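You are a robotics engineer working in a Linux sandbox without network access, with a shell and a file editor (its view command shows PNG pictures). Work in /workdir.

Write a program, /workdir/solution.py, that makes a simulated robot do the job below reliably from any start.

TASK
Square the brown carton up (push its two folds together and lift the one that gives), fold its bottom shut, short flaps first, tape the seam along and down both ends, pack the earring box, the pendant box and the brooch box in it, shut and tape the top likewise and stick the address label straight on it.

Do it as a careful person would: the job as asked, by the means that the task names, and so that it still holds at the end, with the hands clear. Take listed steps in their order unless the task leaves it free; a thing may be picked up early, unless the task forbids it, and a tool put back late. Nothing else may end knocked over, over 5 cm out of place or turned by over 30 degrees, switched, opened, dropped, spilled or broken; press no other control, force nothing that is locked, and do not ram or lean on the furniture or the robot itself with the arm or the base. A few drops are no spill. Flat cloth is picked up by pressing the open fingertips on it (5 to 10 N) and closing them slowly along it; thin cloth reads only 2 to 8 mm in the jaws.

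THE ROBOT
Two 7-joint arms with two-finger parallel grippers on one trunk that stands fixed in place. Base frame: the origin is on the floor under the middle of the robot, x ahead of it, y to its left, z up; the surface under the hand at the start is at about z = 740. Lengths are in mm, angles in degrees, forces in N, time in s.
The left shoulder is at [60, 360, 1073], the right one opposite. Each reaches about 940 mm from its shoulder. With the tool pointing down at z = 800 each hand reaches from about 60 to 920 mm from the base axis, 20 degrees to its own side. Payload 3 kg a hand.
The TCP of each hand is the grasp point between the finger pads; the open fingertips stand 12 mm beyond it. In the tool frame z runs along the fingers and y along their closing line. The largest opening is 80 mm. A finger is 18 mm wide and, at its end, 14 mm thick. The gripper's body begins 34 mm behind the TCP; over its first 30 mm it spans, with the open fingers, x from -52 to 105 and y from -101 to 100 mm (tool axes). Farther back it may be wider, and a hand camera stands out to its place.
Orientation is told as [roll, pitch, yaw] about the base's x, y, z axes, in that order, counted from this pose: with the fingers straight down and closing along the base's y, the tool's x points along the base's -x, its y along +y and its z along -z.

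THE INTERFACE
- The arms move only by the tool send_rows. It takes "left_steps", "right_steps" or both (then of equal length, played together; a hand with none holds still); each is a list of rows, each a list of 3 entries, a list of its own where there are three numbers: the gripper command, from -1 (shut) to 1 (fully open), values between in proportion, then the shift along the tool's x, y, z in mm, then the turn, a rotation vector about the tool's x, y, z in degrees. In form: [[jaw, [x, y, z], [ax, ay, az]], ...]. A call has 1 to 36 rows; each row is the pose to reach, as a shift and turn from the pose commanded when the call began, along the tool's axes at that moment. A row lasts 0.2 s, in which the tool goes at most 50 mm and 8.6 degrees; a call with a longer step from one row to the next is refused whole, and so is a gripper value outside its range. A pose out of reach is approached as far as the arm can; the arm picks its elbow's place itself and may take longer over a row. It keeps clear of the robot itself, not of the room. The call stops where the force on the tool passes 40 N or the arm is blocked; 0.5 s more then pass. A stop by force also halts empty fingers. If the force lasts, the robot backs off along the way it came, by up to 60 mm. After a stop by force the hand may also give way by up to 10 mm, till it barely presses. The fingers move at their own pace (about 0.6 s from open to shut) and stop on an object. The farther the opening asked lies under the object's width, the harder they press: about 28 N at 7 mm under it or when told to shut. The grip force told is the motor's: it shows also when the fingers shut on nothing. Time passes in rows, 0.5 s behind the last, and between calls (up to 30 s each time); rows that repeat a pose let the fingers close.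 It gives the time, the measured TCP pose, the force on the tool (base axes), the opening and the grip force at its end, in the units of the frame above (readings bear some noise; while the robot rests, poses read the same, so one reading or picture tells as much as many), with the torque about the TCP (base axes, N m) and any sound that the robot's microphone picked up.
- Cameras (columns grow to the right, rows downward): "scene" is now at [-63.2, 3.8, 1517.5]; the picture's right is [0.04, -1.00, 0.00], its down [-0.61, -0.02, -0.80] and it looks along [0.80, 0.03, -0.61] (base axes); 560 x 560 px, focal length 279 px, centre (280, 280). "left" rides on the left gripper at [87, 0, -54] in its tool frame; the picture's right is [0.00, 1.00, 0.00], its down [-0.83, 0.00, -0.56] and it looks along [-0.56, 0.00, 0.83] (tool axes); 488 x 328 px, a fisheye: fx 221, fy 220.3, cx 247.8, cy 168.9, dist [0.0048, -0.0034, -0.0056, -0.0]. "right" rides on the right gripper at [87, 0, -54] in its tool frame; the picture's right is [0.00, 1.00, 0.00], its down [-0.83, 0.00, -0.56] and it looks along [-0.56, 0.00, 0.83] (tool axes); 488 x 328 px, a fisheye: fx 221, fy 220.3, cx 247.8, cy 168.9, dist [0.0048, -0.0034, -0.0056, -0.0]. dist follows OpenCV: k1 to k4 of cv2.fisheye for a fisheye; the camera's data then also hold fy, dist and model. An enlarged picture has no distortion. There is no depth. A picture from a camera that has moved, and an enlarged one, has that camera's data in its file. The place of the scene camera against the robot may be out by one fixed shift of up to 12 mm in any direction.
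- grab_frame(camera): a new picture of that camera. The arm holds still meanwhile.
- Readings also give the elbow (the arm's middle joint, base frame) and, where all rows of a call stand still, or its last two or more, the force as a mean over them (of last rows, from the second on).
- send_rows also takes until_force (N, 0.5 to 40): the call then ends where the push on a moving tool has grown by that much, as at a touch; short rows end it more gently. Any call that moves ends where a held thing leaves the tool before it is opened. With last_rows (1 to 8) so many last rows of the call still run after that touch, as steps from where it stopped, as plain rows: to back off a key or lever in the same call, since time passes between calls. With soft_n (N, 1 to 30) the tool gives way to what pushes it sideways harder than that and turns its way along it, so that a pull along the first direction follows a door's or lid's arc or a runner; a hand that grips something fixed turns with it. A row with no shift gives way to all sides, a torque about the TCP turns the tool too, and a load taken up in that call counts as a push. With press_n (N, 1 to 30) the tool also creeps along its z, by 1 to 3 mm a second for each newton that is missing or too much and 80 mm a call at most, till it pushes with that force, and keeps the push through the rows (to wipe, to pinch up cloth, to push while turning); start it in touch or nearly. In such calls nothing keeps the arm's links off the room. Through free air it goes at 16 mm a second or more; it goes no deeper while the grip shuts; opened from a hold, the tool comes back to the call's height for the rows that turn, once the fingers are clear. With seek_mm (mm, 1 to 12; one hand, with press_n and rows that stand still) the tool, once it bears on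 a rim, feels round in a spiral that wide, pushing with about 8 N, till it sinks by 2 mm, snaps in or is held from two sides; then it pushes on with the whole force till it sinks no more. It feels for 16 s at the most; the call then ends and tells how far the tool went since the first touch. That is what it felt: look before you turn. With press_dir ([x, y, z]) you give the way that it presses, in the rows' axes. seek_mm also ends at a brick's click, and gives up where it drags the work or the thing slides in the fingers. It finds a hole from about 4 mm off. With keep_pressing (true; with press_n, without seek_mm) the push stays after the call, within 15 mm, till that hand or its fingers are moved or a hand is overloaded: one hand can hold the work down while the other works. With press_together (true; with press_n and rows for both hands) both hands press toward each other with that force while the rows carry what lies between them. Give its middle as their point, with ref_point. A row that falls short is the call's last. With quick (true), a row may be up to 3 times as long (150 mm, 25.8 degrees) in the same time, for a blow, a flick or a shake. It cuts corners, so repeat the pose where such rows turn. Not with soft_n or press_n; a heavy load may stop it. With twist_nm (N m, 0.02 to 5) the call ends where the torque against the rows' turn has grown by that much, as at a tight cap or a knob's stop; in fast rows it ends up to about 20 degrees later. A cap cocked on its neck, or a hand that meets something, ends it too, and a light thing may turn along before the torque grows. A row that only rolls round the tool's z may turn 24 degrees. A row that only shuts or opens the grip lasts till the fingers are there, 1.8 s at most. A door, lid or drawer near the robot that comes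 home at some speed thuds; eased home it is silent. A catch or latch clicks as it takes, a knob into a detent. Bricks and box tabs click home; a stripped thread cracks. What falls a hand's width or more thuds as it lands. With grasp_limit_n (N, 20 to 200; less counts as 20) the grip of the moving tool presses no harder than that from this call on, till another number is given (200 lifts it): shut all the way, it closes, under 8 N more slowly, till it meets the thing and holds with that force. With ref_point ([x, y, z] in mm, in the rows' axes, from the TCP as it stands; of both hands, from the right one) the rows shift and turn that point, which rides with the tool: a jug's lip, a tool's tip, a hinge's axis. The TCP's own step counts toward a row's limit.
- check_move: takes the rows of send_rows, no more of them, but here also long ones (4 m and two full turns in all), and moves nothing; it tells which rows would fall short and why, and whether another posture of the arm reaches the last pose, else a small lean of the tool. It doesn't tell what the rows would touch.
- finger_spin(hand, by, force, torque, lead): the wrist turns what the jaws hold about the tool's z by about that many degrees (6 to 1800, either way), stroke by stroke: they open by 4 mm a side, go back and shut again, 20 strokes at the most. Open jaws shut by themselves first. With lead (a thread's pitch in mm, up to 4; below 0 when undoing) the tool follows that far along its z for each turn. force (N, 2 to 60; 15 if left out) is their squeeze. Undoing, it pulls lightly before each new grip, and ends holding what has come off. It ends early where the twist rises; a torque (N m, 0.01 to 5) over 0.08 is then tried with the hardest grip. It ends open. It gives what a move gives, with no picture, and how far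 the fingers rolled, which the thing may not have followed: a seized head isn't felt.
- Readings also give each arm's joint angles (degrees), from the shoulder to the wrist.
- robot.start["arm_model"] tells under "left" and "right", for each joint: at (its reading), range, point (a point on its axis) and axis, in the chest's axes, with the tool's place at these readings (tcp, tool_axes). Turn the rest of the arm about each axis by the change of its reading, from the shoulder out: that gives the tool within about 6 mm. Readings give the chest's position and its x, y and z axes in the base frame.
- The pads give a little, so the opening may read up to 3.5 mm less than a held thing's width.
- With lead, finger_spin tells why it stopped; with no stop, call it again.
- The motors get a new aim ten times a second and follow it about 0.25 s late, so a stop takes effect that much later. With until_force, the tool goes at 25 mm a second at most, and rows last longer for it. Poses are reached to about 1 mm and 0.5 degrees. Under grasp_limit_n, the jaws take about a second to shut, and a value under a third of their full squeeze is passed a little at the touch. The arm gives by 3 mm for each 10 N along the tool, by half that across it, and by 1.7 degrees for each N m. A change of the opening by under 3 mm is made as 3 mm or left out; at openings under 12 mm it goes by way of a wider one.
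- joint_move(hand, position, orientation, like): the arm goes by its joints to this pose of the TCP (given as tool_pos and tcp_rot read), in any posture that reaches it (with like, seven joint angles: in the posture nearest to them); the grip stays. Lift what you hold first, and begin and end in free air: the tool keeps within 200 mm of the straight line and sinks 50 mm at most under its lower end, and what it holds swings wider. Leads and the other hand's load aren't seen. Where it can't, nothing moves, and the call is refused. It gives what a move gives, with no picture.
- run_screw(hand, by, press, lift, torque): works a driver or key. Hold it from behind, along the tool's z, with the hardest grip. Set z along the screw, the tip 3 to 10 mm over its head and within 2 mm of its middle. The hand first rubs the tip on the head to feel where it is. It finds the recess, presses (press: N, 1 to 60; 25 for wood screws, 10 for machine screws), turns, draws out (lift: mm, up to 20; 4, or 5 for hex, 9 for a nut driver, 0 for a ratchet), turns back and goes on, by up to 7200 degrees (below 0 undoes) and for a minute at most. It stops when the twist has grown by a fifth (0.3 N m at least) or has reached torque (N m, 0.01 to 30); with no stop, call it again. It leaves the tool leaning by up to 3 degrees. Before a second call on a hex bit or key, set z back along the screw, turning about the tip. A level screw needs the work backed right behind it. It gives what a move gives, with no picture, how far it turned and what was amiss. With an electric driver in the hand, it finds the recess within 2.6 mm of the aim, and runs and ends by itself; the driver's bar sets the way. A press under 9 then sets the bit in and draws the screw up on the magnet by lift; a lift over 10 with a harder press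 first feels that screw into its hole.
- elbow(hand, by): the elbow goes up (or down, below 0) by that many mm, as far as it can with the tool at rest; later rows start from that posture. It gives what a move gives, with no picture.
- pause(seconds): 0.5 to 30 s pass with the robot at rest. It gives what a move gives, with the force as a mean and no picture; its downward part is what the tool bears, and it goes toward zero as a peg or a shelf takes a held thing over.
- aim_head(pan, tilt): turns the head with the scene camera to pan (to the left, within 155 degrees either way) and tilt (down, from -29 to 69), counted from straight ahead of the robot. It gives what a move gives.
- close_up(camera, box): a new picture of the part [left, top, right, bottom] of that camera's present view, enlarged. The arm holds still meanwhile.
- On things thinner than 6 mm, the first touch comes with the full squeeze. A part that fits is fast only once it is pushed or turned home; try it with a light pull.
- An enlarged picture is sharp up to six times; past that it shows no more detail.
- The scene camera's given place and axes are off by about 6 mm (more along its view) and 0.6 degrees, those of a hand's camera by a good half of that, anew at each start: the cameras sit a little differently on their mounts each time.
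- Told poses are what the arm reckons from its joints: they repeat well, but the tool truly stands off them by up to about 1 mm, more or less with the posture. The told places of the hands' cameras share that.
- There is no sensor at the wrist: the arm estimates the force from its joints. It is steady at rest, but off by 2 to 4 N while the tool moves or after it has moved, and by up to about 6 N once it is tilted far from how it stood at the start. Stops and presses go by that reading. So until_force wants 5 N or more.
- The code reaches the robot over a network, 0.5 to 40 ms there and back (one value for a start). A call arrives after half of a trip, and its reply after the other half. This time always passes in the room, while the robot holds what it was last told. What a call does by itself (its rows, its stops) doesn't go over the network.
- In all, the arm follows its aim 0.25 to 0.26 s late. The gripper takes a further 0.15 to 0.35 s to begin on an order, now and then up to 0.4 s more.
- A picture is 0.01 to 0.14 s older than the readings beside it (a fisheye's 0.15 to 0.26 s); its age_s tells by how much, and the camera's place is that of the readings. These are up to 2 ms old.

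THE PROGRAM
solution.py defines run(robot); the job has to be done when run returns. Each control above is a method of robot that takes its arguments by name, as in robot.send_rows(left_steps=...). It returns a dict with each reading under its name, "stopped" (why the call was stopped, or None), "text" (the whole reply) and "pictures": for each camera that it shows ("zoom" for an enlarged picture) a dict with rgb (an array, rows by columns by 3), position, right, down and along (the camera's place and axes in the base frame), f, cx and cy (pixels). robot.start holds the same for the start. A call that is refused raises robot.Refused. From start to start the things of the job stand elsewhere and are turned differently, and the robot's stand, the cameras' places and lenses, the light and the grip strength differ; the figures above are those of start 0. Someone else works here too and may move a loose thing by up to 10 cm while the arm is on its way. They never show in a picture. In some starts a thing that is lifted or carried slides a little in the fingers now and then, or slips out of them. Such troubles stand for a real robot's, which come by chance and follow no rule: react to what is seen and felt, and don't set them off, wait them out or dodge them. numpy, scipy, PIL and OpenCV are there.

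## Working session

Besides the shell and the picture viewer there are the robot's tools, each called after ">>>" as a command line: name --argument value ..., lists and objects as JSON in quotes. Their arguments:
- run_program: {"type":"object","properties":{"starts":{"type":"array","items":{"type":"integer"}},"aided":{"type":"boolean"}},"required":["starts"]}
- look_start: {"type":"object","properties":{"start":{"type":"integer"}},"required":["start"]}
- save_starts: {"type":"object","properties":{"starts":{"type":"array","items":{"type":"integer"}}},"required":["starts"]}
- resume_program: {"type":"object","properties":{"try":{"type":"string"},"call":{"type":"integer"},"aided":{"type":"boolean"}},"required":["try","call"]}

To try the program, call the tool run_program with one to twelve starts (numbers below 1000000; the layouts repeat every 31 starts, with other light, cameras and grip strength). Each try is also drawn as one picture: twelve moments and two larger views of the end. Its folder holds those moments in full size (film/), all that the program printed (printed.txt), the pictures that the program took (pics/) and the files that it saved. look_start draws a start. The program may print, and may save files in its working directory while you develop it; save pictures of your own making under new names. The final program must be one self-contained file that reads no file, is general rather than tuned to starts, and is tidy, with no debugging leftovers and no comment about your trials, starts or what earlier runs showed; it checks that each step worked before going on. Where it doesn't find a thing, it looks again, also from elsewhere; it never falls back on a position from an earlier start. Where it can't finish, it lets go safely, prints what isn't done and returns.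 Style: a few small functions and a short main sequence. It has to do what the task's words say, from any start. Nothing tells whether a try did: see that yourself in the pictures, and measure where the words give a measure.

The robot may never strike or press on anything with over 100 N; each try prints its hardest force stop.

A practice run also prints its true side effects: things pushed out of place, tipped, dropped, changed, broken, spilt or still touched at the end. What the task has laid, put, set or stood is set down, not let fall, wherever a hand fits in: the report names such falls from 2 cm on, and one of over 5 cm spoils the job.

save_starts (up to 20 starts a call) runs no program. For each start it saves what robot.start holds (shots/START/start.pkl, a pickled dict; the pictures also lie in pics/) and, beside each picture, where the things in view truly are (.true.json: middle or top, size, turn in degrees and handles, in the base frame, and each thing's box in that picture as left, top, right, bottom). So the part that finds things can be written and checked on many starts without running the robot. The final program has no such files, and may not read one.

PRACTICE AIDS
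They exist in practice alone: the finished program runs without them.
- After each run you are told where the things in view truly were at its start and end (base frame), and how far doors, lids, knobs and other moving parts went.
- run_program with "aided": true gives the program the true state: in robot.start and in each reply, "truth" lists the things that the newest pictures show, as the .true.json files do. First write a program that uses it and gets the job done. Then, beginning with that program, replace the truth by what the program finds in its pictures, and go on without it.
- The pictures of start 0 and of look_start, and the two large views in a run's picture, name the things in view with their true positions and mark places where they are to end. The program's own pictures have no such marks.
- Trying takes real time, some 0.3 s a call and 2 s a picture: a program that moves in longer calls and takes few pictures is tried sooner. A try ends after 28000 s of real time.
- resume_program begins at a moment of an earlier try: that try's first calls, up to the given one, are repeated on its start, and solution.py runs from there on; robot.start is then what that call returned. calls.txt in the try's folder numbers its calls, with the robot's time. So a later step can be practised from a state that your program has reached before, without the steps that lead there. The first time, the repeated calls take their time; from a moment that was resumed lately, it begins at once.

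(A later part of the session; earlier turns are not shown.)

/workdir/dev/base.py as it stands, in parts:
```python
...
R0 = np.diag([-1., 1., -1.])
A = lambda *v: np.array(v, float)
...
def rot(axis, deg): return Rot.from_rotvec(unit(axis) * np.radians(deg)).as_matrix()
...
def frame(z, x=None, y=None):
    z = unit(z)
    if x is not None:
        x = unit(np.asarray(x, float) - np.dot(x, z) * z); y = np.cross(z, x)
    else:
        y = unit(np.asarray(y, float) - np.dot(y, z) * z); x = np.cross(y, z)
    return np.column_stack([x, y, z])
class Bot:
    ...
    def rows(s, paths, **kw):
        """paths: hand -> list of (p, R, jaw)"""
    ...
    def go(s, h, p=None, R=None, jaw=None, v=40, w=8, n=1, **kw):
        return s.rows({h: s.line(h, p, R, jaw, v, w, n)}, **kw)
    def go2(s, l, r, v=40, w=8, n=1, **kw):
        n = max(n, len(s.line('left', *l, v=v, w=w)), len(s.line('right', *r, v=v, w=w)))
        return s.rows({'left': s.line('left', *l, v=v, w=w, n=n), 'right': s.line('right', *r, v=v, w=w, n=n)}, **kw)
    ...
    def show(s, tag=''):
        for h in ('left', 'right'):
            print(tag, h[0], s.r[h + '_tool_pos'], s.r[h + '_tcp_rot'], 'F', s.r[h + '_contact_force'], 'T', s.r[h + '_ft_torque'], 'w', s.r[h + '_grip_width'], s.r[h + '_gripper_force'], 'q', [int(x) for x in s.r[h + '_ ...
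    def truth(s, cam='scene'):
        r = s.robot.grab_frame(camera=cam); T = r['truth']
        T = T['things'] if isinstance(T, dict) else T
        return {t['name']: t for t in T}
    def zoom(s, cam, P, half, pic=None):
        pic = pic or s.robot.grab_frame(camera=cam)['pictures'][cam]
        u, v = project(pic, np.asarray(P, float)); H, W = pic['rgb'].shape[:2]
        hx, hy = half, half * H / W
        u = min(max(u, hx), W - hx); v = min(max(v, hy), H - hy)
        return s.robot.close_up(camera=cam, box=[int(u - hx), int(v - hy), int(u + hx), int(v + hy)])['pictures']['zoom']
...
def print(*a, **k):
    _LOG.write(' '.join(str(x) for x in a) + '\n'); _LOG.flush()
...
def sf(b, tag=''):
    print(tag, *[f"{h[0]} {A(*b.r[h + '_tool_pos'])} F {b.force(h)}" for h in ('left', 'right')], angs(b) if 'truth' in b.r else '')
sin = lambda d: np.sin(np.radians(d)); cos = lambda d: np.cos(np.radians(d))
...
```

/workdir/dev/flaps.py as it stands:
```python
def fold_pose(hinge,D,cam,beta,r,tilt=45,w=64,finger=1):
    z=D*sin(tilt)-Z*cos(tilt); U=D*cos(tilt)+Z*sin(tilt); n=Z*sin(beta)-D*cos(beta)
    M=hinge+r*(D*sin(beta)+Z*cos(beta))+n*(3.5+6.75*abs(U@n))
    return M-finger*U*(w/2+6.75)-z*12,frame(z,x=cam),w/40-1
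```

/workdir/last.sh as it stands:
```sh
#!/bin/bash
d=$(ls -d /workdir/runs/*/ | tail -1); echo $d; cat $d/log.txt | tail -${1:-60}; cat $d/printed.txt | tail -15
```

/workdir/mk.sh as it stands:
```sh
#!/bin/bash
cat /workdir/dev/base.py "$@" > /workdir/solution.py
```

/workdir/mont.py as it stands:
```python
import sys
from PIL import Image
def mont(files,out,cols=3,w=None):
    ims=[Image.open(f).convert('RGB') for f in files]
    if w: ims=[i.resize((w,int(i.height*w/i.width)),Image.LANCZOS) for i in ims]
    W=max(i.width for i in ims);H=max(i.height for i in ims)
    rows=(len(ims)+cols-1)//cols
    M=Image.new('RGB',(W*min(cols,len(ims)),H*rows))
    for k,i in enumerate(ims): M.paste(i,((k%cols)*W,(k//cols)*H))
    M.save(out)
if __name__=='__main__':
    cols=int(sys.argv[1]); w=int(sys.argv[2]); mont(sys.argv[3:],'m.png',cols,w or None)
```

```bash
cd /workdir; ./last.sh 80 | tail -n +8 | cut -c1-260; d=$(ls -d runs/*/ | tail -1); python mont.py 4 300 $d/pics/*zoom.png
```

```text
110 l [646.7 -55.4 892.5] F [-0.5  2.1  4.1] r [ 639.5 -270.5  893.2] F [ 1.3 -1.9  7.5] Lb=102 Lw=89 Rb=103 Rw=89 [([567, -159, 866], -92.0, 90)]
125 l [646.5 -53.7 883.5] F [ 0.1 -0.1  4.2] r [ 639.6 -271.4  883.4] F [-0.5 -0.2  6.4] Lb=115 Lw=89 Rb=118 Rw=89 [([567, -159, 866], -92.0, 90)]
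135 l [646.7 -51.2 877.1] F [-0.8 -0.4  4. ] r [ 639.1 -273.8  876.9] F [0.8 0.8 5.1] Lb=126 Lw=89 Rb=128 Rw=89 [([566, -159, 866], -92.0, 90)]
100 l [645.6 -55.4 897.3] F [-0.2  0.2  0.3] r [ 639.4 -268.9  896.5] F [0.3 1.1 1.7] Lb=95 Lw=88 Rb=97 Rw=88 [([566, -158, 866], -92.0, 90)]
80 l [646.1 -52.1 908.6] F [-0.2  0.9  0.6] r [ 638.5 -272.   907.9] F [ 0.4 -1.2  1. ] Lb=76 Lw=88 Rb=79 Rw=88 [([566, -158, 866], -92.0, 90)]
60 l [645.9 -46.9 917.9] F [ 0.3  0.7 -0.7] r [ 638.5 -278.5  917. ] F [-0.2 -1.1  1.2] Lb=63 Lw=88 Rb=65 Rw=88 [([566, -158, 866], -92.0, 90)]
45 l [646.4 -40.8 923.2] F [ 0.5 -0.3 -1. ] r [ 638.1 -284.2  921.5] F [ 0.2 -0.5  0.5] Lb=63 Lw=88 Rb=65 Rw=88 [([566, -158, 866], -92.0, 90)]
free l [648.5  19.7 983.7] F [ 0.9 -0.3 -1.3] r [ 636.6 -324.2 1012.3] F [ 1.  -0.5  0.4] Lb=63 Lw=88 Rb=65 Rw=88 [([566, -158, 866], -92.0, 90)]
press l [564.8 -99.  996. ] F [-1.3 -0.2 -3.2] r [ 642.9 -162.4  929. ] F [-1.4 -0.1  4.8] Bb=-3 Lb=91 Lw=87 Rb=91 Rw=87 [([569, -153, 866], -92.0, 90)]
 l [564.8, -99.0, 996.0] [48.1, -0.1, -92.3] F [-1.3, -0.2, -3.2] T [-0.35, -0.3, 0.22] w 72.4 0.0 q [23, 20, 23, 112, -81, 37, 16]
 r [642.9, -162.4, 929.0] [0.2, 24.7, -2.3] F [-1.4, -0.1, 4.8] T [0.13, -0.46, -0.01] w 79.6 0.0 q [10, 34, 6, 87, 4, 81, 18]
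0 l [ 579.7  -99.7 1001.6] F [-1.6 -0.3 -2.4] r [ 642.9 -162.3  928.9] F [-1.3 -0.1  4.4] Bb=-3 Lb=91 Lw=87 Rb=91 Rw=87 [([569, -153, 866], -92.0, 90)]
STOP  arm can: row 1 (row 1: the arm would meet the other arm; short by 4.0 mm and 0.0 degrees)
15 l [ 579.5  -99.8 1001.8] F [-1.6 -0.4 -2.4] r [ 642.9 -162.3  928.9] F [-1.   0.   4.2] Bb=-3 Lb=91 Lw=87 Rb=91 Rw=87 [([569, -153, 866], -92.0, 90)]
STOP  arm can: row 1 (row 1: the arm would meet the other arm; short by 6.0 mm and 0.0 degrees)
30 l [ 579.5  -99.8 1001.8] F [-1.7 -0.4 -2.3] r [ 642.9 -162.3  928.9] F [-1.1  0.   4.2] Bb=-3 Lb=91 Lw=87 Rb=91 Rw=87 [([569, -153, 866], -92.0, 90)]
STOP  arm can: row 1 (row 1: the arm would meet the other arm; short by 6.0 mm and 0.0 degrees)
45 l [ 579.5  -99.8 1001.8] F [-1.7 -0.3 -2.5] r [ 642.9 -162.3  928.9] F [-1.1 -0.1  4.2] Bb=-3 Lb=91 Lw=87 Rb=91 Rw=87 [([569, -153, 866], -92.0, 90)]
STOP  arm can: row 1 (row 1: the arm would meet the other arm; short by 5.0 mm and 0.0 degrees)
55 l [ 580.7  -99.6 1001.6] F [-1.6 -0.3 -2.4] r [ 642.9 -162.3  928.9] F [-1.  -0.1  4. ] Bb=-3 Lb=91 Lw=87 Rb=91 Rw=87 [([569, -153, 866], -92.0, 90)]
 l [ 580.7  -99.6 1001.6] F [-1.7 -0.2 -2.4] r [ 642.8 -163.4  951.3] F [-0.7 -1.   2.1] Lb=73 Lw=87 Rb=72 Rw=87 [([570, -154, 866], -92.0, 90)]
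 l [ 580.8  -99.7 1001.5] F [-1.1 -0.9 -2. ] r [ 643.1 -163.2 1041.6] F [-1.5 -0.6  1.5] Lb=63 Lw=87 Rb=65 Rw=87 [([570, -154, 866], -92.0, 90)]
STOP stopped in row 9 (left hand): the force on the tool passed its limit at 40 N (the readings
70 l [ 621.3 -104.4  984.3] F [-1.  -1.1 -3. ] r [ 648.4 -169.2 1038.8] F [-0.9  0.2  0.8] Lb=63 Lw=87 Rb=65 Rw=87 [([605, -134, 866], -103.0, 90)]
80 l [ 625.9 -106.6  979.4] F [-15.9  -0.6   8.1] r [ 651.4 -172.5 1034.8] F [12.9 -0.2 -8.2] Lb=63 Lw=87 Rb=65 Rw=87 [([609, -134, 866], -103.0, 90)]
93 l [ 627.6 -107.6  974.9] F [-18.8   0.8  14.4] r [ 650.9 -172.9 1031.4] F [ 14.9  -0.9 -14.8] Lb=63 Lw=87 Rb=65 Rw=87 [([611, -134, 866], -104.0, 90)]
STOP far as the arm can: row 12 (row 12: the arm is stretched; short by 8.0 mm and 4.0 degrees)
STOP stopped in row 4 (right hand): the force on the tool passed its limit at 54 N (the reading
 l [634.4, -101.7, 963.0] [47.4, 0.2, -91.9] F [-0.9, -0.5, -2.8] T [-0.35, -0.35, 0.24] w 72.4 0.1 q [23, 31, 20, 100, -83, 36, 12]
 r [761.7, -232.8, 1002.8] [18.0, 1.7, 81.4] F [-0.7, -0.1, 1.8] T [0.14, -0.08, -0.09] w 10.0 0.1 q [8, 74, 10, 6, -5, 117, -70]
STOP  row 2 (row 2: joint 4 at its end (1 is at the shoulder); short by 8.0 mm and 1.0 degrees)
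0 l [ 633.8 -101.8  963.6] F [-0.7 -0.9 -2.4] r [ 759.3 -231.7 1001.9] F [ 0.8 -0.5  5.4] Bb=2 Lb=63 Lw=88 Rb=65 Rw=88 [([614, -132, 866], -105.0, 90)]
STOP  row 1 (row 1: joint 4 at its end (1 is at the shoulder); short by 4.0 mm and 0.0 degrees)
20 l [ 633.6 -101.7  963.6] F [-1.1 -0.8 -2.2] r [ 758.2 -230.8 1001.9] F [0.7 0.  5.8] Bb=2 Lb=63 Lw=88 Rb=65 Rw=88 [([614, -132, 866], -105.0, 90)]
STOP  row 1 (row 1: joint 4 at its end (1 is at the shoulder); short by 5.0 mm and 0.0 degrees)
40 l [ 633.6 -102.   963.8] F [-1.2 -0.9 -2.5] r [ 757.3 -230.4 1001.1] F [ 1.6 -1.6  7.2] Bb=3 Lb=63 Lw=88 Rb=65 Rw=88 [([613, -132, 866], -105.0, 90)]
STOP  row 1 (row 1: joint 4 at its end (1 is at the shoulder); short by 5.0 mm and 0.0 degrees)
60 l [ 633.6 -102.   963.8] F [-1.1 -0.7 -2.4] r [ 756.6 -229.6 1000.9] F [ 0.9 -0.9  7.2] Bb=3 Lb=63 Lw=88 Rb=65 Rw=88 [([613, -132, 866], -105.0, 90)]
STOP  row 1 (row 1: joint 4 at its end (1 is at the shoulder); short by 5.0 mm and 0.0 degrees)
75 l [ 633.5 -101.9  963.8] F [-1.4 -0.7 -2. ] r [ 756.1 -229.3 1000.5] F [ 2.8 -0.5  8.3] Bb=4 Lb=63 Lw=89 Rb=65 Rw=89 [([613, -132, 866], -105.0, 90)]
STOP  row 1 (row 1: joint 4 at its end (1 is at the shoulder); short by 5.0 mm and 0.0 degrees)
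85 l [ 633.5 -101.9  963.9] F [-1.5 -0.5 -2.5] r [ 755.4 -229.  1000.3] F [ 3.  -0.6 10. ] Bb=4 Lb=63 Lw=89 Rb=65 Rw=89 [([613, -132, 866], -105.0, 90)]
STOP  row 1 (row 1: joint 4 at its end (1 is at the shoulder); short by 5.0 mm and 0.0 degrees)
92 l [ 633.5 -101.9  963.9] F [-1.5 -0.8 -2.3] r [ 755.1 -228.8  999.9] F [ 2.4 -1.  11.5] Bb=4 Lb=63 Lw=89 Rb=65 Rw=89 [([613, -132, 866], -105.0, 90)]
30 l [ 641.7 -103.3  958.3] F [-12.    4.3   7.5] r [ 756.6 -231.   999.9] F [10.3 -3.6  9.7] Bb=6 Fb=6 Lb=63 Lw=90 Rb=65 Rw=90 [([620, -132, 866], -108.0, 90)]
15 l [ 644.6 -106.6  956.6] F [-25.2   5.4  21.5] r [ 759.2 -233.7 1002.8] F [20.9 -7.4 12. ] Bb=6 Fb=6 Ft=-6 Lb=63 Lw=89 Rb=65 Rw=89 [([629, -134, 866], -108.0, 90)]
STOP stopped in row 2 (left hand): the force on the tool passed its limit at 42 N (the readings
0 l [ 646.  -108.   959.7] F [-1.7  2.2  3.9] r [ 760.6 -233.6 1004.2] F [0.7 1.  2.6] Fb=4 Lb=63 Lw=90 Rb=65 Rw=90 [([625, -131, 866], -110.0, 90)]
FAR right [ 4.2 -5.8  2.6] ['left_grip_width: 72.4', 'left_gripper_force: 0.1', 'right_grip_width: 0.0', 'right_gripper_force: 0.1', 'stops so far: 8, the hardest at 54 N']
off l [ 646.3 -108.1  959.6] F [-2.4  2.1  5.4] r [ 749.8 -383.3 1102. ] F [0.4 1.2 0.9] Fb=5 Lb=63 Lw=89 Rb=65 Rw=89 [([625, -131, 866], -110.0, 90)]
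```

View /workdir/m.png

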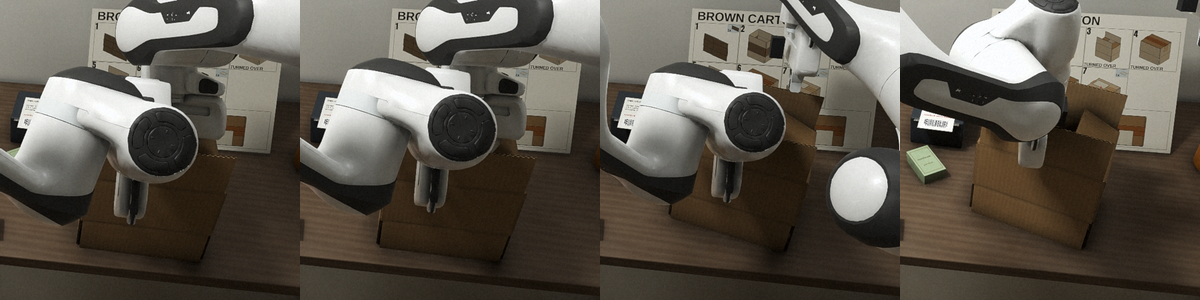

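```bash
cd /workdir
sed -n '102,122p' runs/020_start21/calls.txt
cat > dev/e10.py <<'E'
def run(robot):
    b=Bot(robot)
    b.truth()
    H=917; O=A(642.5,-161,H); X=A(cos(-92),sin(-92),0); Y=np.cross(Z,X)
    R=frame(-Z,x=-X); p=O-Y*76.75+Z*66
    b.go('left',b.cmd['left'][0]+A(-50,80,0))
    b.go('right',b.cmd['right'][0]+Z*40); b.go('right',p+Z*50,R,0.1); b.go('right',p,v=15); b.go('right',jaw=-1,n=4); sf(b,'pinch'); b.show()
    O2=A(635,-180,H); P=[]
    for k in np.linspace(0,1,21)[1:]:
        Q=rot(Z,92*k); P.append((O+(O2-O)*k+Q@(p-O)+Z*min(1,k*10,(1-k)*10)*2,Q@R,-1))
    b.rows({'right':P}); sf(b,'turned'); b.go('right',jaw=0,n=4); b.go('right',b.cmd['right'][0]+Z*50); sf(b); 
    T=b.truth(); print([(n,t['centre']) for n,t in T.items() if 'wall' in n])
    O=O2; X=A(1,0,0); Y=A(0,1,0)
    def lf(beta,t=58): return fold_pose(O+Y*75-X*80,-Y,-X,beta,50,tilt=t,w=36,finger=-1)
    RP=frame(Y*sin(25)-Z*cos(25),x=Y)
    def press(h): return O+Z*h-RP@A(-9,0,12)-Y*3,RP,1
    n=lf(-20)
    b.go2((n[0]+Y*60,)+n[1:],press(110)); b.go('right',*press(50)); b.go2(n,press(-3),v=8); sf(b,'press'); b.show()
    for be in (0,15,30,45,55): b.go('left',*lf(be),v=6); sf(b,be)
    b.zoom('scene',O,70)
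    b.go('right',*press(20),v=10); sf(b); b.go('right',*press(110)); sf(b)
    for be in (70,80,95): b.go('left',*lf(be),v=6); sf(b,be)
    def rf(beta): return fold_pose(O-Y*75+X*55,Y,X,beta,52,tilt=45,w=0,finger=-1)
    p,R,j=rf(-25)
    b.go('right',p+Z*80,R,j); b.go('right',p,v=20); b.show()
    for be in (0,20,40,60,75,85,95): b.go('right',*rf(be),v=6,w=4); sf(b,be)
    b.zoom('scene',O,70)
    for t in (40,20,0): b.go('left',*lf(90,t=t)[:1],lf(90,t=t)[1],w=5); b.go('left',b.cmd['left'][0]-Z*(4+(t==0)*3)); sf(b,t)
    b.go('right',b.cmd['right'][0]+Z*40-Y*40,v=15); b.go('right',b.cmd['right'][0]-Y*150+Z*60); sf(b,'off')
    b.zoom('scene',O,70)
E
./mk.sh dev/flaps.py dev/e10.py
```

```text
102 148.2 s grab_frame
103 151.3 s send_rows
104 152.2 s send_rows
105 153.6 s send_rows
106 154.7 s send_rows
107 155.8 s send_rows
108 156.9 s send_rows
109 157.9 s send_rows
110 158.8 s send_rows
111 159.7 s send_rows
112 160.7 s send_rows
113 161.6 s send_rows
114 162.9 s send_rows
115 164.6 s send_rows
116 166.3 s send_rows
117 167.9 s send_rows
118 169.8 s send_rows
119 173.7 s send_rows
120 175.0 s send_rows
121 176.9 s send_rows
122 177.0 s grab_frame
```

>>> resume_program --try "runs/020_start21" --call 118 --aided true

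```text
start 21: the program ran to its end; ended at 225 s after 46 calls; force stops 2, the hardest at 46 N; side effects: carton back bottom is still touched; picture: runs/021_start21/film.png
truly, at the start (base frame, mm): brown carton middle [643.0, -160.0, 742.0], turned -92.0 degrees; earring box middle [590.0, 136.0, 755.0], turned 4.0 degrees; brown carton inside top [598.0, -158.0, 818.0], turned -92.0 degrees; pendant box middle [768.0, 72.0, 754.0], turned -57.0 degrees; brooch box middle [768.0, 191.0, 756.0], turned -169.0 degrees; address label middle [873.0, 54.0, 815.0], turned -94.0 degrees; brown carton back bottom flap middle [548.0, -306.0, 751.0], turned to 0.0 degrees (shut 90.0, open 0.0); brown carton back wall middle [637.0, -310.0, 751.0], turned to 178.0 degrees (shut 90.0, open 0.0); brown carton front bottom flap middle [554.0, -156.0, 742.0], turned to 0.0 degrees (shut 90.0, open 0.0); brown carton left bottom flap middle [559.0, -121.0, 748.0], turned to 0.0 degrees (shut 90.0, open 0.0); brown carton left wall middle [644.0, -125.0, 748.0], turned to 2.0 degrees (shut 90.0, open 0.0); brown carton back top flap middle [725.0, -313.0, 751.0], turned to 0.0 degrees (shut 90.0, open 0.0); brown carton front top flap middle [731.0, -164.0, 742.0], turned to 0.0 degrees (shut 90.0, open 0.0); brown carton left top flap middle [729.0, -128.0, 748.0], turned to 0.0 degrees (shut 90.0, open 0.0); label feeder middle [899.0, 52.0, 777.0], turned -94.0 degrees
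truly, at the end (base frame, mm): brown carton middle [674.0, -324.0, 863.0], turned 12.0 degrees; earring box middle [590.0, 136.0, 755.0], turned 4.0 degrees; pendant box middle [768.0, 72.0, 754.0], turned -57.0 degrees; brooch box middle [768.0, 191.0, 756.0], turned -169.0 degrees; address label middle [873.0, 54.0, 815.0], turned -94.0 degrees; brown carton back bottom flap middle [643.0, -177.0, 952.0], turned to 6.3 degrees (shut 90.0, open 0.0); brown carton left bottom flap middle [582.0, -264.0, 926.0], turned to 64.1 degrees (shut 90.0, open 0.0); brown carton back wall middle [643.0, -173.0, 863.0], turned to 90.2 degrees (shut 90.0, open 0.0); brown carton left wall middle [549.0, -271.0, 863.0], turned to 89.8 degrees (shut 90.0, open 0.0); brown carton right bottom flap middle [733.0, -233.0, 926.0], turned to 65.7 degrees (shut 90.0, open 0.0); brown carton front bottom flap middle [674.0, -325.0, 952.0], turned to -2.0 degrees (shut 90.0, open 0.0); brown carton back top flap middle [641.0, -161.0, 777.0], turned to -19.4 degrees (shut 90.0, open 0.0); brown carton left top flap middle [549.0, -271.0, 778.0], turned to 0.1 degrees (shut 90.0, open 0.0); brown carton right wall middle [768.0, -226.0, 864.0], turned to 89.8 degrees (shut 90.0, open 0.0); brown carton front top flap middle [672.0, -311.0, 777.0], turned to 19.2 degrees (shut 90.0, open 0.0); brown carton right top flap middle [768.0, -226.0, 779.0], turned to -0.0 degrees (shut 90.0, open 0.0)
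truly, parts that move: brown carton back bottom flap turns from 90 (shut) to 0 (open) degrees: 0 at the start, -1.4 to 6.3 on the way, 6.3 at the end; brown carton back wall turns from 90 (shut) to 0 (open) degrees: 178 at the start, 89.4 to 178 on the way, 90.2 at the end; brown carton front bottom flap turns from 90 (shut) to 0 (open) degrees: 0 at the start, -17.2 to 3.7 on the way, -2 at the end; brown carton left bottom flap turns from 90 (shut) to 0 (open) degrees: 0 at the start, 0 to 126 on the way, 64.1 at the end; brown carton left wall turns from 90 (shut) to 0 (open) degrees: 2 at the start, 2 to 90.6 on the way, 89.8 at the end; brown carton back top flap turns from 90 (shut) to 0 (open) degrees: 0 at the start, -19.4 to 2.1 on the way, -19.4 at the end; brown carton front top flap turns from 90 (shut) to 0 (open) degrees: 0 at the start, 0 to 19.2 on the way, 19.2 at the end; brown carton left top flap turns from 90 (shut) to 0 (open) degrees: 0 at the start, 0 to 0.1 on the way, 0.1 at the end
```

```bash
cd /workdir; ./last.sh 80 | cut -c1-260; d=$(ls -d runs/*/ | tail -1); python mont.py 3 400 $d/pics/*zoom.png
```

```text
/workdir/runs/021_start21/
pinch l [598.8  99.1 983.5] F [0.3 0.3 0.1] r [ 566.2 -158.3  983.8] F [-1.  -0.6  0.5] Lb=63 Lw=88 Rb=65 Rw=88 [([566, -158, 866], -92.0, 90)]
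 l [598.8, 99.1, 983.5] [-45.0, 0.0, -2.4] F [0.3, 0.3, 0.1] T [-0.21, -0.42, -0.09] w 64.4 0.1 q [-13, 14, 31, 121, 52, 46, -23]
 r [566.2, -158.3, 983.8] [0.0, -0.1, -92.1] F [-1.0, -0.6, 0.5] T [0.07, -0.2, -0.22] w 3.2 43.2 q [2, 5, 19, 125, -2, 49, 115]
turned l [598.8  99.2 983.6] F [ 0.4  0.8 -0.7] r [ 635.2 -257.3  983.6] F [0.2 0.  2.3] Lb=63 Lw=87 Rb=65 Rw=87 [([635, -257, 866], 0.0, 90)]
 l [599.   99.1 983.5] F [ 0.5  0.8 -1. ] r [ 635.  -257.3 1033.3] F [-0.4  0.  -0.5] Lb=63 Lw=87 Rb=65 Rw=87 [([635, -257, 866], 0.0, 90)]
[('brown carton left wall', [526.0, -180.0, 866.0]), ('brown carton right wall', [750.0, -180.0, 866.0]), ('brown carton back wall', [642.0, -103.0, 866.0])]
press l [556.  -83.8 988.2] F [ 0.  -0.1 -1.2] r [ 635.7 -180.   931.6] F [-1.   0.6  6.1] Fb=-5 Lb=89 Lw=87 Rb=88 Rw=87 [([640, -257, 866], 0.0, 90)]
 l [556.0, -83.8, 988.2] [-57.9, 0.2, 0.3] F [0.0, -0.1, -1.2] T [-0.43, -0.33, -0.04] w 36.4 0.0 q [-2, 23, 41, 115, 74, 31, -29]
 r [635.7, -180.0, 931.6] [0.3, 24.8, -90.1] F [-1.0, 0.6, 6.1] T [-0.32, 0.0, 0.14] w 79.6 0.1 q [-2, 18, 15, 118, 29, 41, 80]
0 l [ 555.8 -101.1  994. ] F [ 0.1  2.3 -0.5] r [ 635.5 -180.2  930.6] F [-0.4  0.   4.9] Fb=-5 Lb=89 Lw=87 Rb=89 Rw=87 [([640, -257, 866], 0.0, 90)]
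15 l [ 556.3 -115.6  994.7] F [ 0.3  4.1 -0.4] r [ 635.9 -180.7  930.1] F [ 0.5 -1.4  3.3] Bb=5 Fb=-1 Lb=90 Lw=87 Rb=90 Rw=87 [([643, -263, 866], 2.0, 90)]
30 l [ 556.  -129.7  989.7] F [0.1 3.3 0. ] r [ 635.8 -180.6  930. ] F [ 0.2 -2.   4.1] Bb=5 Lb=90 Lw=87 Rb=90 Rw=87 [([652, -269, 866], 9.0, 90)]
45 l [ 555.9 -139.7  983.5] F [0.2 3.9 0.8] r [ 635.8 -180.5  929.9] F [ 1.2 -1.5  3. ] Bb=4 Lb=90 Lw=87 Rb=90 Rw=87 [([660, -274, 866], 13.0, 90)]
55 l [ 555.8 -144.9  978.7] F [1.1 3.5 0.3] r [ 635.7 -180.6  929.9] F [ 0.8 -1.9  3.2] Bb=4 Lb=90 Lw=87 Rb=90 Rw=87 [([664, -276, 866], 15.0, 90)]
 l [ 555.8 -146.2  978.3] F [ 2.2  0.7 -0.9] r [ 635.1 -180.3  952.2] F [0.1 0.1 1.9] Lb=71 Lw=87 Rb=73 Rw=87 [([667, -278, 866], 16.0, 90)]
 l [ 556.  -146.2  978.1] F [ 2.1  1.3 -1.3] r [ 634.9 -180.5 1041.8] F [-0.6 -0.3 -0.2] Lb=63 Lw=87 Rb=66 Rw=87 [([667, -278, 866], 16.0, 90)]
70 l [ 557.1 -151.7  975.6] F [ 1.1  3.5 15.7] r [ 634.7 -180.1 1042.1] F [-0.9 -0.2  0.2] Bb=3 Bt=-1 Lb=63 Lw=89 Rb=65 Rw=89 [([668, -284, 866], 14.0, 90)]
80 l [ 557.9 -155.5  974.7] F [ 1.7  2.4 25.5] r [ 634.6 -180.  1042.2] F [-0.9 -0.3  0.2] Bb=4 Bt=-3 Lb=63 Lw=90 Rb=65 Rw=90 [([669, -288, 866], 13.0, 90)]
STOP stopped in row 3 (left hand): the force on the tool passed its limit at 46 N (the readings
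95 l [ 558.6 -158.6  972.2] F [ 0.7  1.4 -1. ] r [ 635.1 -180.8 1042.1] F [-0.4 -0.4 -0.2] Lb=63 Lw=88 Rb=65 Rw=88 [([668, -290, 866], 14.0, 90)]
STOP  row 9 (row 9: joint 7 at its end (1 is at the shoulder); short by 5.0 mm and 4.0 degrees)
STOP stopped in row 5 (right hand): the force on the tool passed its limit at 42 N (the reading
 l [559.1, -157.3, 973.1] [-59.2, 0.0, 0.3] F [0.0, 0.0, 0.6] T [-0.4, -0.4, 0.07] w 41.2 0.1 q [6, 34, 41, 106, 72, 24, -27]
 r [691.0, -297.3, 996.1] [-36.7, 14.5, -157.8] F [0.5, 0.8, 5.3] T [-0.16, -0.11, -0.04] w 0.0 0.1 q [53, 61, -84, 98, 90, 108, 113]
STOP  row 2 (row 2: joint 7 at its end (1 is at the shoulder); short by 4.0 mm and 3.0 degrees)
0 l [ 559.1 -157.3  973.4] F [-0.2 -0.1  0.9] r [ 691.7 -293.1  997.4] F [ 0.3 -0.6 11.5] Fb=-13 Lb=63 Lw=90 Rb=65 Rw=90 [([670, -297, 866], 11.0, 90)]
STOP  row 1 (row 1: joint 7 at its end (1 is at the shoulder); short by 4.0 mm and 3.0 degrees)
20 l [ 559.1 -157.3  973.4] F [-0.1  0.1  0.6] r [ 691.5 -291.8  997.8] F [-0.6 -1.3  9.9] Fb=-12 Lb=63 Lw=90 Rb=65 Rw=90 [([670, -297, 866], 11.0, 90)]
STOP  row 1 (row 1: joint 7 at its end (1 is at the shoulder); short by 6.0 mm and 2.0 degrees)
40 l [ 559.1 -157.3  973.4] F [-0.2  0.3  0.5] r [ 691.5 -291.8  997.8] F [-0.4 -1.2  9.8] Fb=-12 Lb=63 Lw=90 Rb=65 Rw=90 [([670, -297, 866], 11.0, 90)]
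STOP  row 1 (row 1: joint 7 at its end (1 is at the shoulder); short by 4.0 mm and 2.0 degrees)
60 l [ 559.  -157.3  973.4] F [-0.1  0.2  0.5] r [ 690.9 -289.7  998.3] F [-0.8 -1.5  9.9] Fb=-10 Lb=63 Lw=90 Rb=65 Rw=90 [([670, -297, 866], 11.0, 90)]
STOP  row 1 (row 1: joint 7 at its end (1 is at the shoulder); short by 5.0 mm and 1.0 degrees)
75 l [ 559.  -157.3  973.4] F [-0.2  0.3  0.6] r [ 690.8 -288.2  998.6] F [-1.  -1.6  9.2] Fb=-9 Lb=63 Lw=90 Rb=65 Rw=90 [([670, -297, 866], 11.0, 90)]
STOP  row 1 (row 1: joint 7 at its end (1 is at the shoulder); short by 5.0 mm and 1.0 degrees)
85 l [ 559.  -157.3  973.3] F [-0.2  0.5  0.6] r [ 690.4 -287.1  998.4] F [-0.9 -2.  11.4] Fb=-8 Lb=63 Lw=90 Rb=65 Rw=90 [([670, -297, 866], 11.0, 90)]
STOP  row 1 (row 1: joint 7 at its end (1 is at the shoulder); short by 3.0 mm and 1.0 degrees)
95 l [ 559.  -157.3  973.3] F [-0.3  0.4  0.6] r [ 689.7 -284.6  998.9] F [ 0.4 -2.5 13.4] Bt=2 Fb=-7 Lb=63 Lw=90 Rb=65 Rw=90 [([669, -296, 866], 11.0, 90)]
40 l [ 555.3 -165.3  951.4] F [-0.7  0.7 10. ] r [ 689.7 -284.5  999. ] F [-1.  -2.5 13.1] Bb=1 Fb=-6 Lb=63 Lw=90 Rb=65 Rw=90 [([670, -297, 866], 11.0, 90)]
20 l [ 559.9 -172.2  951.4] F [ 2.3  5.8 16.9] r [ 689.5 -284.4  998.7] F [-1.4 -2.8 11.7] Bb=6 Bt=-9 Fb=3 Lb=63 Lw=89 Rb=65 Rw=89 [([672, -310, 866], 12.0, 90)]
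STOP  arm can: row 4 (row 4: the arm would meet the other arm; short by 2.0 mm and 5.0 degrees)
0 l [ 560.4 -180.   952.1] F [ 3.4  3.3 37.8] r [ 689.1 -282.5  994.3] F [-0.8 -0.3  1.6] Bb=6 Bt=-19 Fb=-2 Lb=63 Lw=89 Rb=65 Rw=89 [([674, -324, 864], 12.0, 90)]
off l [ 561.  -179.8  951.9] F [ 3.7  2.9 37.9] r [ 688.8 -472.4 1093.1] F [-0.4  0.4  2.2] Bb=6 Bt=-19 Fb=-2 Lb=64 Lw=89 Rb=65 Rw=89 [([674, -324, 863], 12.0, 90)]
```

View /workdir/m.png

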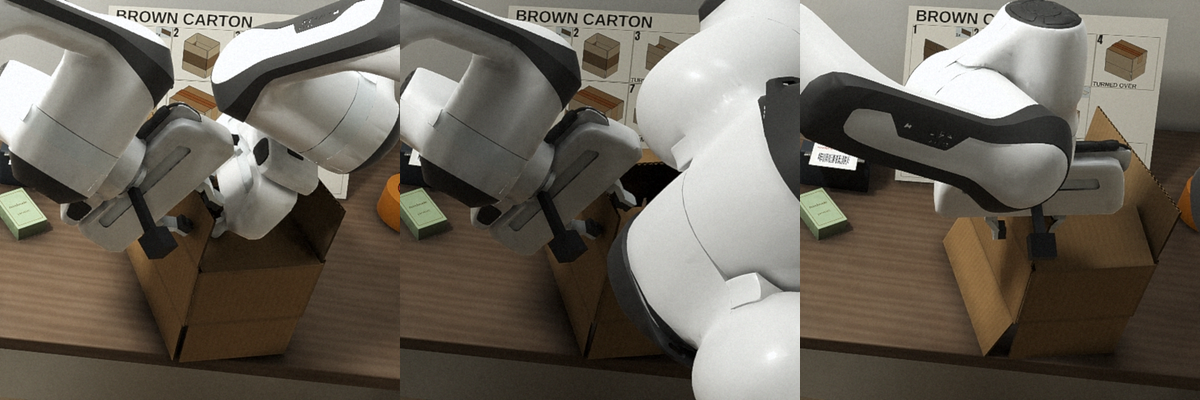

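```bash
cd /workdir
cat > dev/e11.py <<'E'
def run(robot):
    b=Bot(robot)
    b.truth()
    H=917; O=A(642.5,-162.5,H); X=A(cos(-92),sin(-92),0); Y=np.cross(Z,X)
    def short(s,beta): return fold_pose(O+X*110*s-Z*3.9,-X*s,-Y,beta,38,tilt=min(45,(190-beta)*.7))
    for be in (140,150,160,170,180,185,170,150,130,110,90,70):
        b.go2(short(-1,be),short(1,be),v=5,w=4); sf(b,be)
        if be==180: b.zoom('scene',O,70)
E
./mk.sh dev/flaps.py dev/e11.py
```

```text
(no output)
```

>>> resume_program --try "runs/020_start21" --call 113 --aided true

```text
start 21: the program ran to its end; ended at 175 s after 15 calls; force stops 0; side effects: none; picture: runs/022_start21/film.png
truly, at the start (base frame, mm): brown carton middle [643.0, -160.0, 742.0], turned -92.0 degrees; earring box middle [590.0, 136.0, 755.0], turned 4.0 degrees; brown carton inside top [598.0, -158.0, 818.0], turned -92.0 degrees; pendant box middle [768.0, 72.0, 754.0], turned -57.0 degrees; brooch box middle [768.0, 191.0, 756.0], turned -169.0 degrees; address label middle [873.0, 54.0, 815.0], turned -94.0 degrees; brown carton back bottom flap middle [548.0, -306.0, 751.0], turned to 0.0 degrees (shut 90.0, open 0.0); brown carton back wall middle [637.0, -310.0, 751.0], turned to 178.0 degrees (shut 90.0, open 0.0); brown carton front bottom flap middle [554.0, -156.0, 742.0], turned to 0.0 degrees (shut 90.0, open 0.0); brown carton left bottom flap middle [559.0, -121.0, 748.0], turned to 0.0 degrees (shut 90.0, open 0.0); brown carton left wall middle [644.0, -125.0, 748.0], turned to 2.0 degrees (shut 90.0, open 0.0); brown carton back top flap middle [725.0, -313.0, 751.0], turned to 0.0 degrees (shut 90.0, open 0.0); brown carton front top flap middle [731.0, -164.0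, 742.0], turned to 0.0 degrees (shut 90.0, open 0.0); brown carton left top flap middle [729.0, -128.0, 748.0], turned to 0.0 degrees (shut 90.0, open 0.0); label feeder middle [899.0, 52.0, 777.0], turned -94.0 degrees
truly, at the end (base frame, mm): brown carton middle [565.0, -160.0, 866.0], turned -91.0 degrees; earring box middle [590.0, 136.0, 755.0], turned 4.0 degrees; brown carton inside top [642.0, -162.0, 911.0], turned -91.0 degrees; pendant box middle [768.0, 72.0, 754.0], turned -57.0 degrees; brooch box middle [768.0, 191.0, 756.0], turned -169.0 degrees; address label middle [873.0, 54.0, 815.0], turned -94.0 degrees; brown carton right bottom flap middle [641.0, -237.0, 909.0], turned to 96.8 degrees (shut 90.0, open 0.0); brown carton left bottom flap middle [643.0, -89.0, 909.0], turned to 96.0 degrees (shut 90.0, open 0.0); brown carton right wall middle [639.0, -275.0, 866.0], turned to 88.8 degrees (shut 90.0, open 0.0); brown carton left wall middle [645.0, -51.0, 866.0], turned to 88.8 degrees (shut 90.0, open 0.0); brown carton right top flap middle [639.0, -275.0, 782.0], turned to -0.0 degrees (shut 90.0, open 0.0); brown carton left top flap middle [645.0, -51.0, 782.0], turned to 0.0 degrees (shut 90.0, open 0.0); brown carton back wall middle [719.0, -166.0, 866.0], turned to 91.2 degrees (shut 90.0, open 0.0); brown carton back bottom flap middle [719.0, -166.0, 955.0], turned to 0.0 degrees (shut 90.0, open 0.0); brown carton front bottom flap middle [565.0, -160.0, 955.0], turned to 0.2 degrees (shut 90.0, open 0.0); brown carton front top flap middle [565.0, -160.0, 778.0], turned to 0.4 degrees (shut 90.0, open 0.0)
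truly, parts that move: brown carton back bottom flap turns from 90 (shut) to 0 (open) degrees: 0 at the start, 0 to 0 on the way, 0 at the end; brown carton back wall turns from 90 (shut) to 0 (open) degrees: 178 at the start, 90.5 to 178 on the way, 91.2 at the end; brown carton front bottom flap turns from 90 (shut) to 0 (open) degrees: 0 at the start, 0 to 0.2 on the way, 0.2 at the end; brown carton left bottom flap turns from 90 (shut) to 0 (open) degrees: 0 at the start, 0 to 172 on the way, 96 at the end; brown carton left wall turns from 90 (shut) to 0 (open) degrees: 2 at the start, 2 to 89.5 on the way, 88.8 at the end; brown carton back top flap turns from 90 (shut) to 0 (open) degrees: 0 at the start, 0 to 0 on the way, 0 at the end; brown carton front top flap turns from 90 (shut) to 0 (open) degrees: 0 at the start, 0 to 1.4 on the way, 0.4 at the end; brown carton left top flap turns from 90 (shut) to 0 (open) degrees: 0 at the start, 0 to 0 on the way, 0 at the end
```

```bash
cd /workdir; ./last.sh 80 | cut -c1-260
```

```text
/workdir/runs/022_start21/
140 l [645.7 -46.8 877.8] F [-0.2  0.4  2.6] r [ 638.1 -278.4  877.7] F [-0.3  1.1  3.7] Lb=133 Lw=89 Rb=137 Rw=89 [([566, -159, 866], -92.0, 90)]
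150 l [646.2 -41.2 877. ] F [-0.7 -2.7  3.2] r [ 637.9 -283.3  876.9] F [0.3 1.  3.6] Lb=143 Lw=89 Rb=145 Rw=89 [([566, -159, 866], -92.0, 90)]
160 l [646.  -35.8 877.4] F [-0.3 -2.6  0.9] r [ 637.9 -289.4  877.1] F [0.1 2.6 4.7] Lb=152 Lw=89 Rb=155 Rw=89 [([566, -159, 866], -92.0, 90)]
170 l [646.4 -29.9 878.4] F [-0.5 -2.3  3. ] r [ 637.7 -295.6  878. ] F [0.1 2.7 3.3] Lb=162 Lw=89 Rb=165 Rw=89 [([566, -159, 866], -92.0, 90)]
180 l [646.3 -24.  880.7] F [-0.7 -5.6  1.8] r [ 637.6 -299.8  881. ] F [0.5 4.6 2.3] Lb=172 Lw=89 Rb=172 Rw=89 [([565, -159, 866], -92.0, 90)]
185 l [644.6 -24.2 882.6] F [ -2.1 -11.1   0.9] r [ 637.4 -300.2  883.1] F [ 2.3 11.7  1.5] Lb=172 Lw=88 Rb=172 Rw=88 [([565, -160, 866], -91.0, 90)]
170 l [646.  -28.9 877.4] F [-1.7 -0.9  0.6] r [ 637.4 -296.   878. ] F [0.7 2.1 3.2] Lb=164 Lw=89 Rb=165 Rw=89 [([565, -160, 866], -91.0, 90)]
150 l [646.1 -40.8 875.1] F [ 0.2 -1.1  0.1] r [ 637.1 -283.8  875.3] F [ 1.4  1.5 -0.3] Lb=146 Lw=89 Rb=148 Rw=89 [([565, -159, 866], -92.0, 90)]
130 l [645.2 -51.2 876.7] F [-1.2 -0.7  0.2] r [ 638.3 -273.9  876.8] F [1.1 0.9 0.9] Lb=128 Lw=88 Rb=130 Rw=88 [([565, -159, 866], -91.0, 90)]
110 l [645.7 -55.  888.2] F [-0.2  1.1 -1.4] r [ 638.7 -269.6  888.4] F [0.3 1.3 1.3] Lb=109 Lw=88 Rb=110 Rw=88 [([565, -160, 866], -91.0, 90)]
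90 l [645.7 -54.6 900. ] F [ 1.6  1.3 -1.3] r [ 638.3 -270.9  899.4] F [ 0.4  1.1 -0.2] Lb=96 Lw=88 Rb=96 Rw=88 [([565, -160, 866], -91.0, 90)]
70 l [645.8 -49.2 910.6] F [ 0.6  1.2 -1.5] r [ 639.  -275.6  910.3] F [0.  0.5 0.3] Lb=96 Lw=88 Rb=96 Rw=88 [([565, -160, 866], -91.0, 90)]
```

```bash
cd /workdir
cat > dev/e12.py <<'E'
def gunpose(roller,T,tilt,gu=-182):
    u=-Z*cos(tilt)-T*sin(tilt); a=np.cross(Z,T)
    w=np.cross(a,u)
    R=frame(-a,x=-u); return roller+u*gu+w*36,R
def run(robot):
    b=Bot(robot)
    b.truth()
    H=917; O=A(642.5,-162.5,H); X=A(cos(-92),sin(-92),0); Y=np.cross(Z,X)
    def short(s,beta): return fold_pose(O+X*110*s-Z*3.9,-X*s,-Y,beta,38,tilt=min(45,(190-beta)*.7))
    for be in (145,155,168,150,130,110,90,70):
        b.go2(short(-1,be),short(1,be),v=5,w=4); sf(b,be)
    l,r=short(-1,70),short(1,70)
    b.go2((l[0]-X*60+Z*60,),(r[0]+X*40+Z*110,)); sf(b,'free')
    R=frame(-Z,x=-X); p=O-Y*76.75+Z*66
    b.go('left',b.cmd['left'][0]+A(-50,80,0))
    b.go('right',p+Z*50,R,0.1); b.go('right',p,v=15); b.go('right',jaw=-1,n=4); sf(b,'pinch')
    O2=A(635,-180,H); P=[]
    for k in np.linspace(0,1,21)[1:]:
        Q=rot(Z,92*k); P.append((O+(O2-O)*k+Q@(p-O)+Z*min(1,k*10,(1-k)*10)*2,Q@R,-1))
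    b.rows({'right':P}); sf(b,'turned'); b.go('right',jaw=0,n=4); b.go('right',b.cmd['right'][0]+Z*50); sf(b); 
    O=O2; X=A(1,0,0); Y=A(0,1,0)
    def lg(s,beta): return fold_pose(O+Y*75*s+X*30,-Y*s,-X*s,beta,45,tilt=48,w=70)
    b.go('right',b.cmd['right'][0]-Y*80,rot(Z,90)@b.cmd['right'][1])
    l,r=lg(1,-20),lg(-1,-20)
    b.go2((l[0]+Y*30+Z*50,)+l[1:],(r[0]-Y*30+Z*50,)+r[1:]); b.go2(l,r,v=20); b.show()
    for be in (0,15,30,45,60,75,90,98): b.go2(lg(1,be),lg(-1,be),v=6); sf(b,be)
    b.zoom('scene',O,70)
    for be in (75,55,35): b.go('left',*lg(1,be),v=10)
    sf(b,'left off')
    RV=frame(-Z,x=-X); hp=O-X*80+Z*15.5
    b.go('left',b.cmd['left'][0]+Z*40+Y*20-X*110); b.go('left',hp+Y*14+Z*70,RV,0); sf(b)
    for y,z in ((14,45),(8,30),(3,15),(0,0),(0,-6),(0,-10)): b.go('left',hp+Y*y+Z*z,v=8); sf(b,z)
    b.go('right',b.cmd['right'][0]+Z*40-Y*40,v=15); sf(b,'off')
    b.go('right',A(650,-450,1000),rot(Z,90)@R0); b.go('right',A(650,-560,950),R0,0.3)
    b.zoom('scene',O,70)
    g=b.truth('right')['red tape gun']; print(g)
    u=A(cos(g['yaw']),sin(g['yaw']),0); w=np.cross(Z,u)
    hp=A(*g['handles'][0])+u*53; R=frame(-Z,x=-u)
    b.go('right',hp+Z*40,R); b.go('right',hp,v=10)
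    b.go('right',jaw=-1,n=5); b.go('right',hp+Z*30,v=8);b.go('right',hp+Z*250,v=25); b.truth(); sf(b)
    b.go('right',*gunpose(O+X*150-Y*150+Z*50,-X,0)); b.show()
E
./mk.sh dev/flaps.py dev/e12.py
```

```text
(no output)
```

>>> resume_program --try "runs/020_start21" --call 113 --aided true

```text
start 21: the program crashed; ended at 223 s after 47 calls; force stops 0; side effects: carton back bottom is still touched; carton front bottom is still touched; picture: runs/023_start21/film.png
truly, at the start (base frame, mm): brown carton middle [643.0, -160.0, 742.0], turned -92.0 degrees; earring box middle [590.0, 136.0, 755.0], turned 4.0 degrees; brown carton inside top [598.0, -158.0, 818.0], turned -92.0 degrees; pendant box middle [768.0, 72.0, 754.0], turned -57.0 degrees; brooch box middle [768.0, 191.0, 756.0], turned -169.0 degrees; address label middle [873.0, 54.0, 815.0], turned -94.0 degrees; brown carton back bottom flap middle [548.0, -306.0, 751.0], turned to 0.0 degrees (shut 90.0, open 0.0); brown carton back wall middle [637.0, -310.0, 751.0], turned to 178.0 degrees (shut 90.0, open 0.0); brown carton front bottom flap middle [554.0, -156.0, 742.0], turned to 0.0 degrees (shut 90.0, open 0.0); brown carton left bottom flap middle [559.0, -121.0, 748.0], turned to 0.0 degrees (shut 90.0, open 0.0); brown carton left wall middle [644.0, -125.0, 748.0], turned to 2.0 degrees (shut 90.0, open 0.0); brown carton back top flap middle [725.0, -313.0, 751.0], turned to 0.0 degrees (shut 90.0, open 0.0); brown carton front top flap middle [731.0, -164.0, 742.0], turned to 0.0 degrees (shut 90.0, open 0.0); brown carton left top flap middle [729.0, -128.0, 748.0], turned to 0.0 degrees (shut 90.0, open 0.0); label feeder middle [899.0, 52.0, 777.0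], turned -94.0 degrees
truly, at the end (base frame, mm): brown carton middle [633.0, -256.0, 866.0], turned -2.0 degrees; earring box middle [590.0, 136.0, 755.0], turned 4.0 degrees; brown carton inside top [636.0, -179.0, 911.0], turned -2.0 degrees; pendant box middle [768.0, 72.0, 754.0], turned -57.0 degrees; brooch box middle [768.0, 191.0, 756.0], turned -169.0 degrees; address label middle [873.0, 54.0, 815.0], turned -94.0 degrees; brown carton left bottom flap middle [565.0, -177.0, 913.0], turned to 90.0 degrees (shut 90.0, open 0.0); brown carton left wall middle [527.0, -175.0, 866.0], turned to 88.2 degrees (shut 90.0, open 0.0); brown carton front bottom flap middle [635.0, -218.0, 917.0], turned to 90.3 degrees (shut 90.0, open 0.0); brown carton back bottom flap middle [642.0, -141.0, 917.0], turned to 90.3 degrees (shut 90.0, open 0.0); brown carton back wall middle [644.0, -103.0, 866.0], turned to 91.8 degrees (shut 90.0, open 0.0); brown carton left top flap middle [527.0, -175.0, 781.0], turned to 0.0 degrees (shut 90.0, open 0.0); brown carton right bottom flap middle [712.0, -181.0, 913.0], turned to 90.1 degrees (shut 90.0, open 0.0); brown carton front top flap middle [633.0, -255.0, 778.0], turned to 1.0 degrees (shut 90.0, open 0.0); brown carton back top flap middle [644.0, -103.0, 778.0], turned to 0.4 degrees (shut 90.0, open 0.0); brown carton right wall middle [750.0, -184.0, 866.0], turned to 88.2 degrees (shut 90.0, open 0.0)
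truly, parts that move: brown carton back bottom flap turns from 90 (shut) to 0 (open) degrees: 0 at the start, 0 to 90.3 on the way, 90.3 at the end; brown carton back wall turns from 90 (shut) to 0 (open) degrees: 178 at the start, 90.7 to 178 on the way, 91.8 at the end; brown carton front bottom flap turns from 90 (shut) to 0 (open) degrees: 0 at the start, 0 to 90.3 on the way, 90.3 at the end; brown carton left bottom flap turns from 90 (shut) to 0 (open) degrees: 0 at the start, 0 to 160.7 on the way, 90 at the end; brown carton left wall turns from 90 (shut) to 0 (open) degrees: 2 at the start, 2 to 89.2 on the way, 88.2 at the end; brown carton back top flap turns from 90 (shut) to 0 (open) degrees: 0 at the start, 0 to 2.2 on the way, 0.4 at the end; brown carton front top flap turns from 90 (shut) to 0 (open) degrees: 0 at the start, -0.7 to 1.5 on the way, 1 at the end; brown carton left top flap turns from 90 (shut) to 0 (open) degrees: 0 at the start, 0 to 0 on the way, 0 at the end
Traceback (most recent call last):
  File "solution.py", line 144, in run
    g=b.truth('right')['red tape gun']; print(g)
      ~~~~~~~~~~~~~~~~^^^^^^^^^^^^^^^^
KeyError: 'red tape gun'
```

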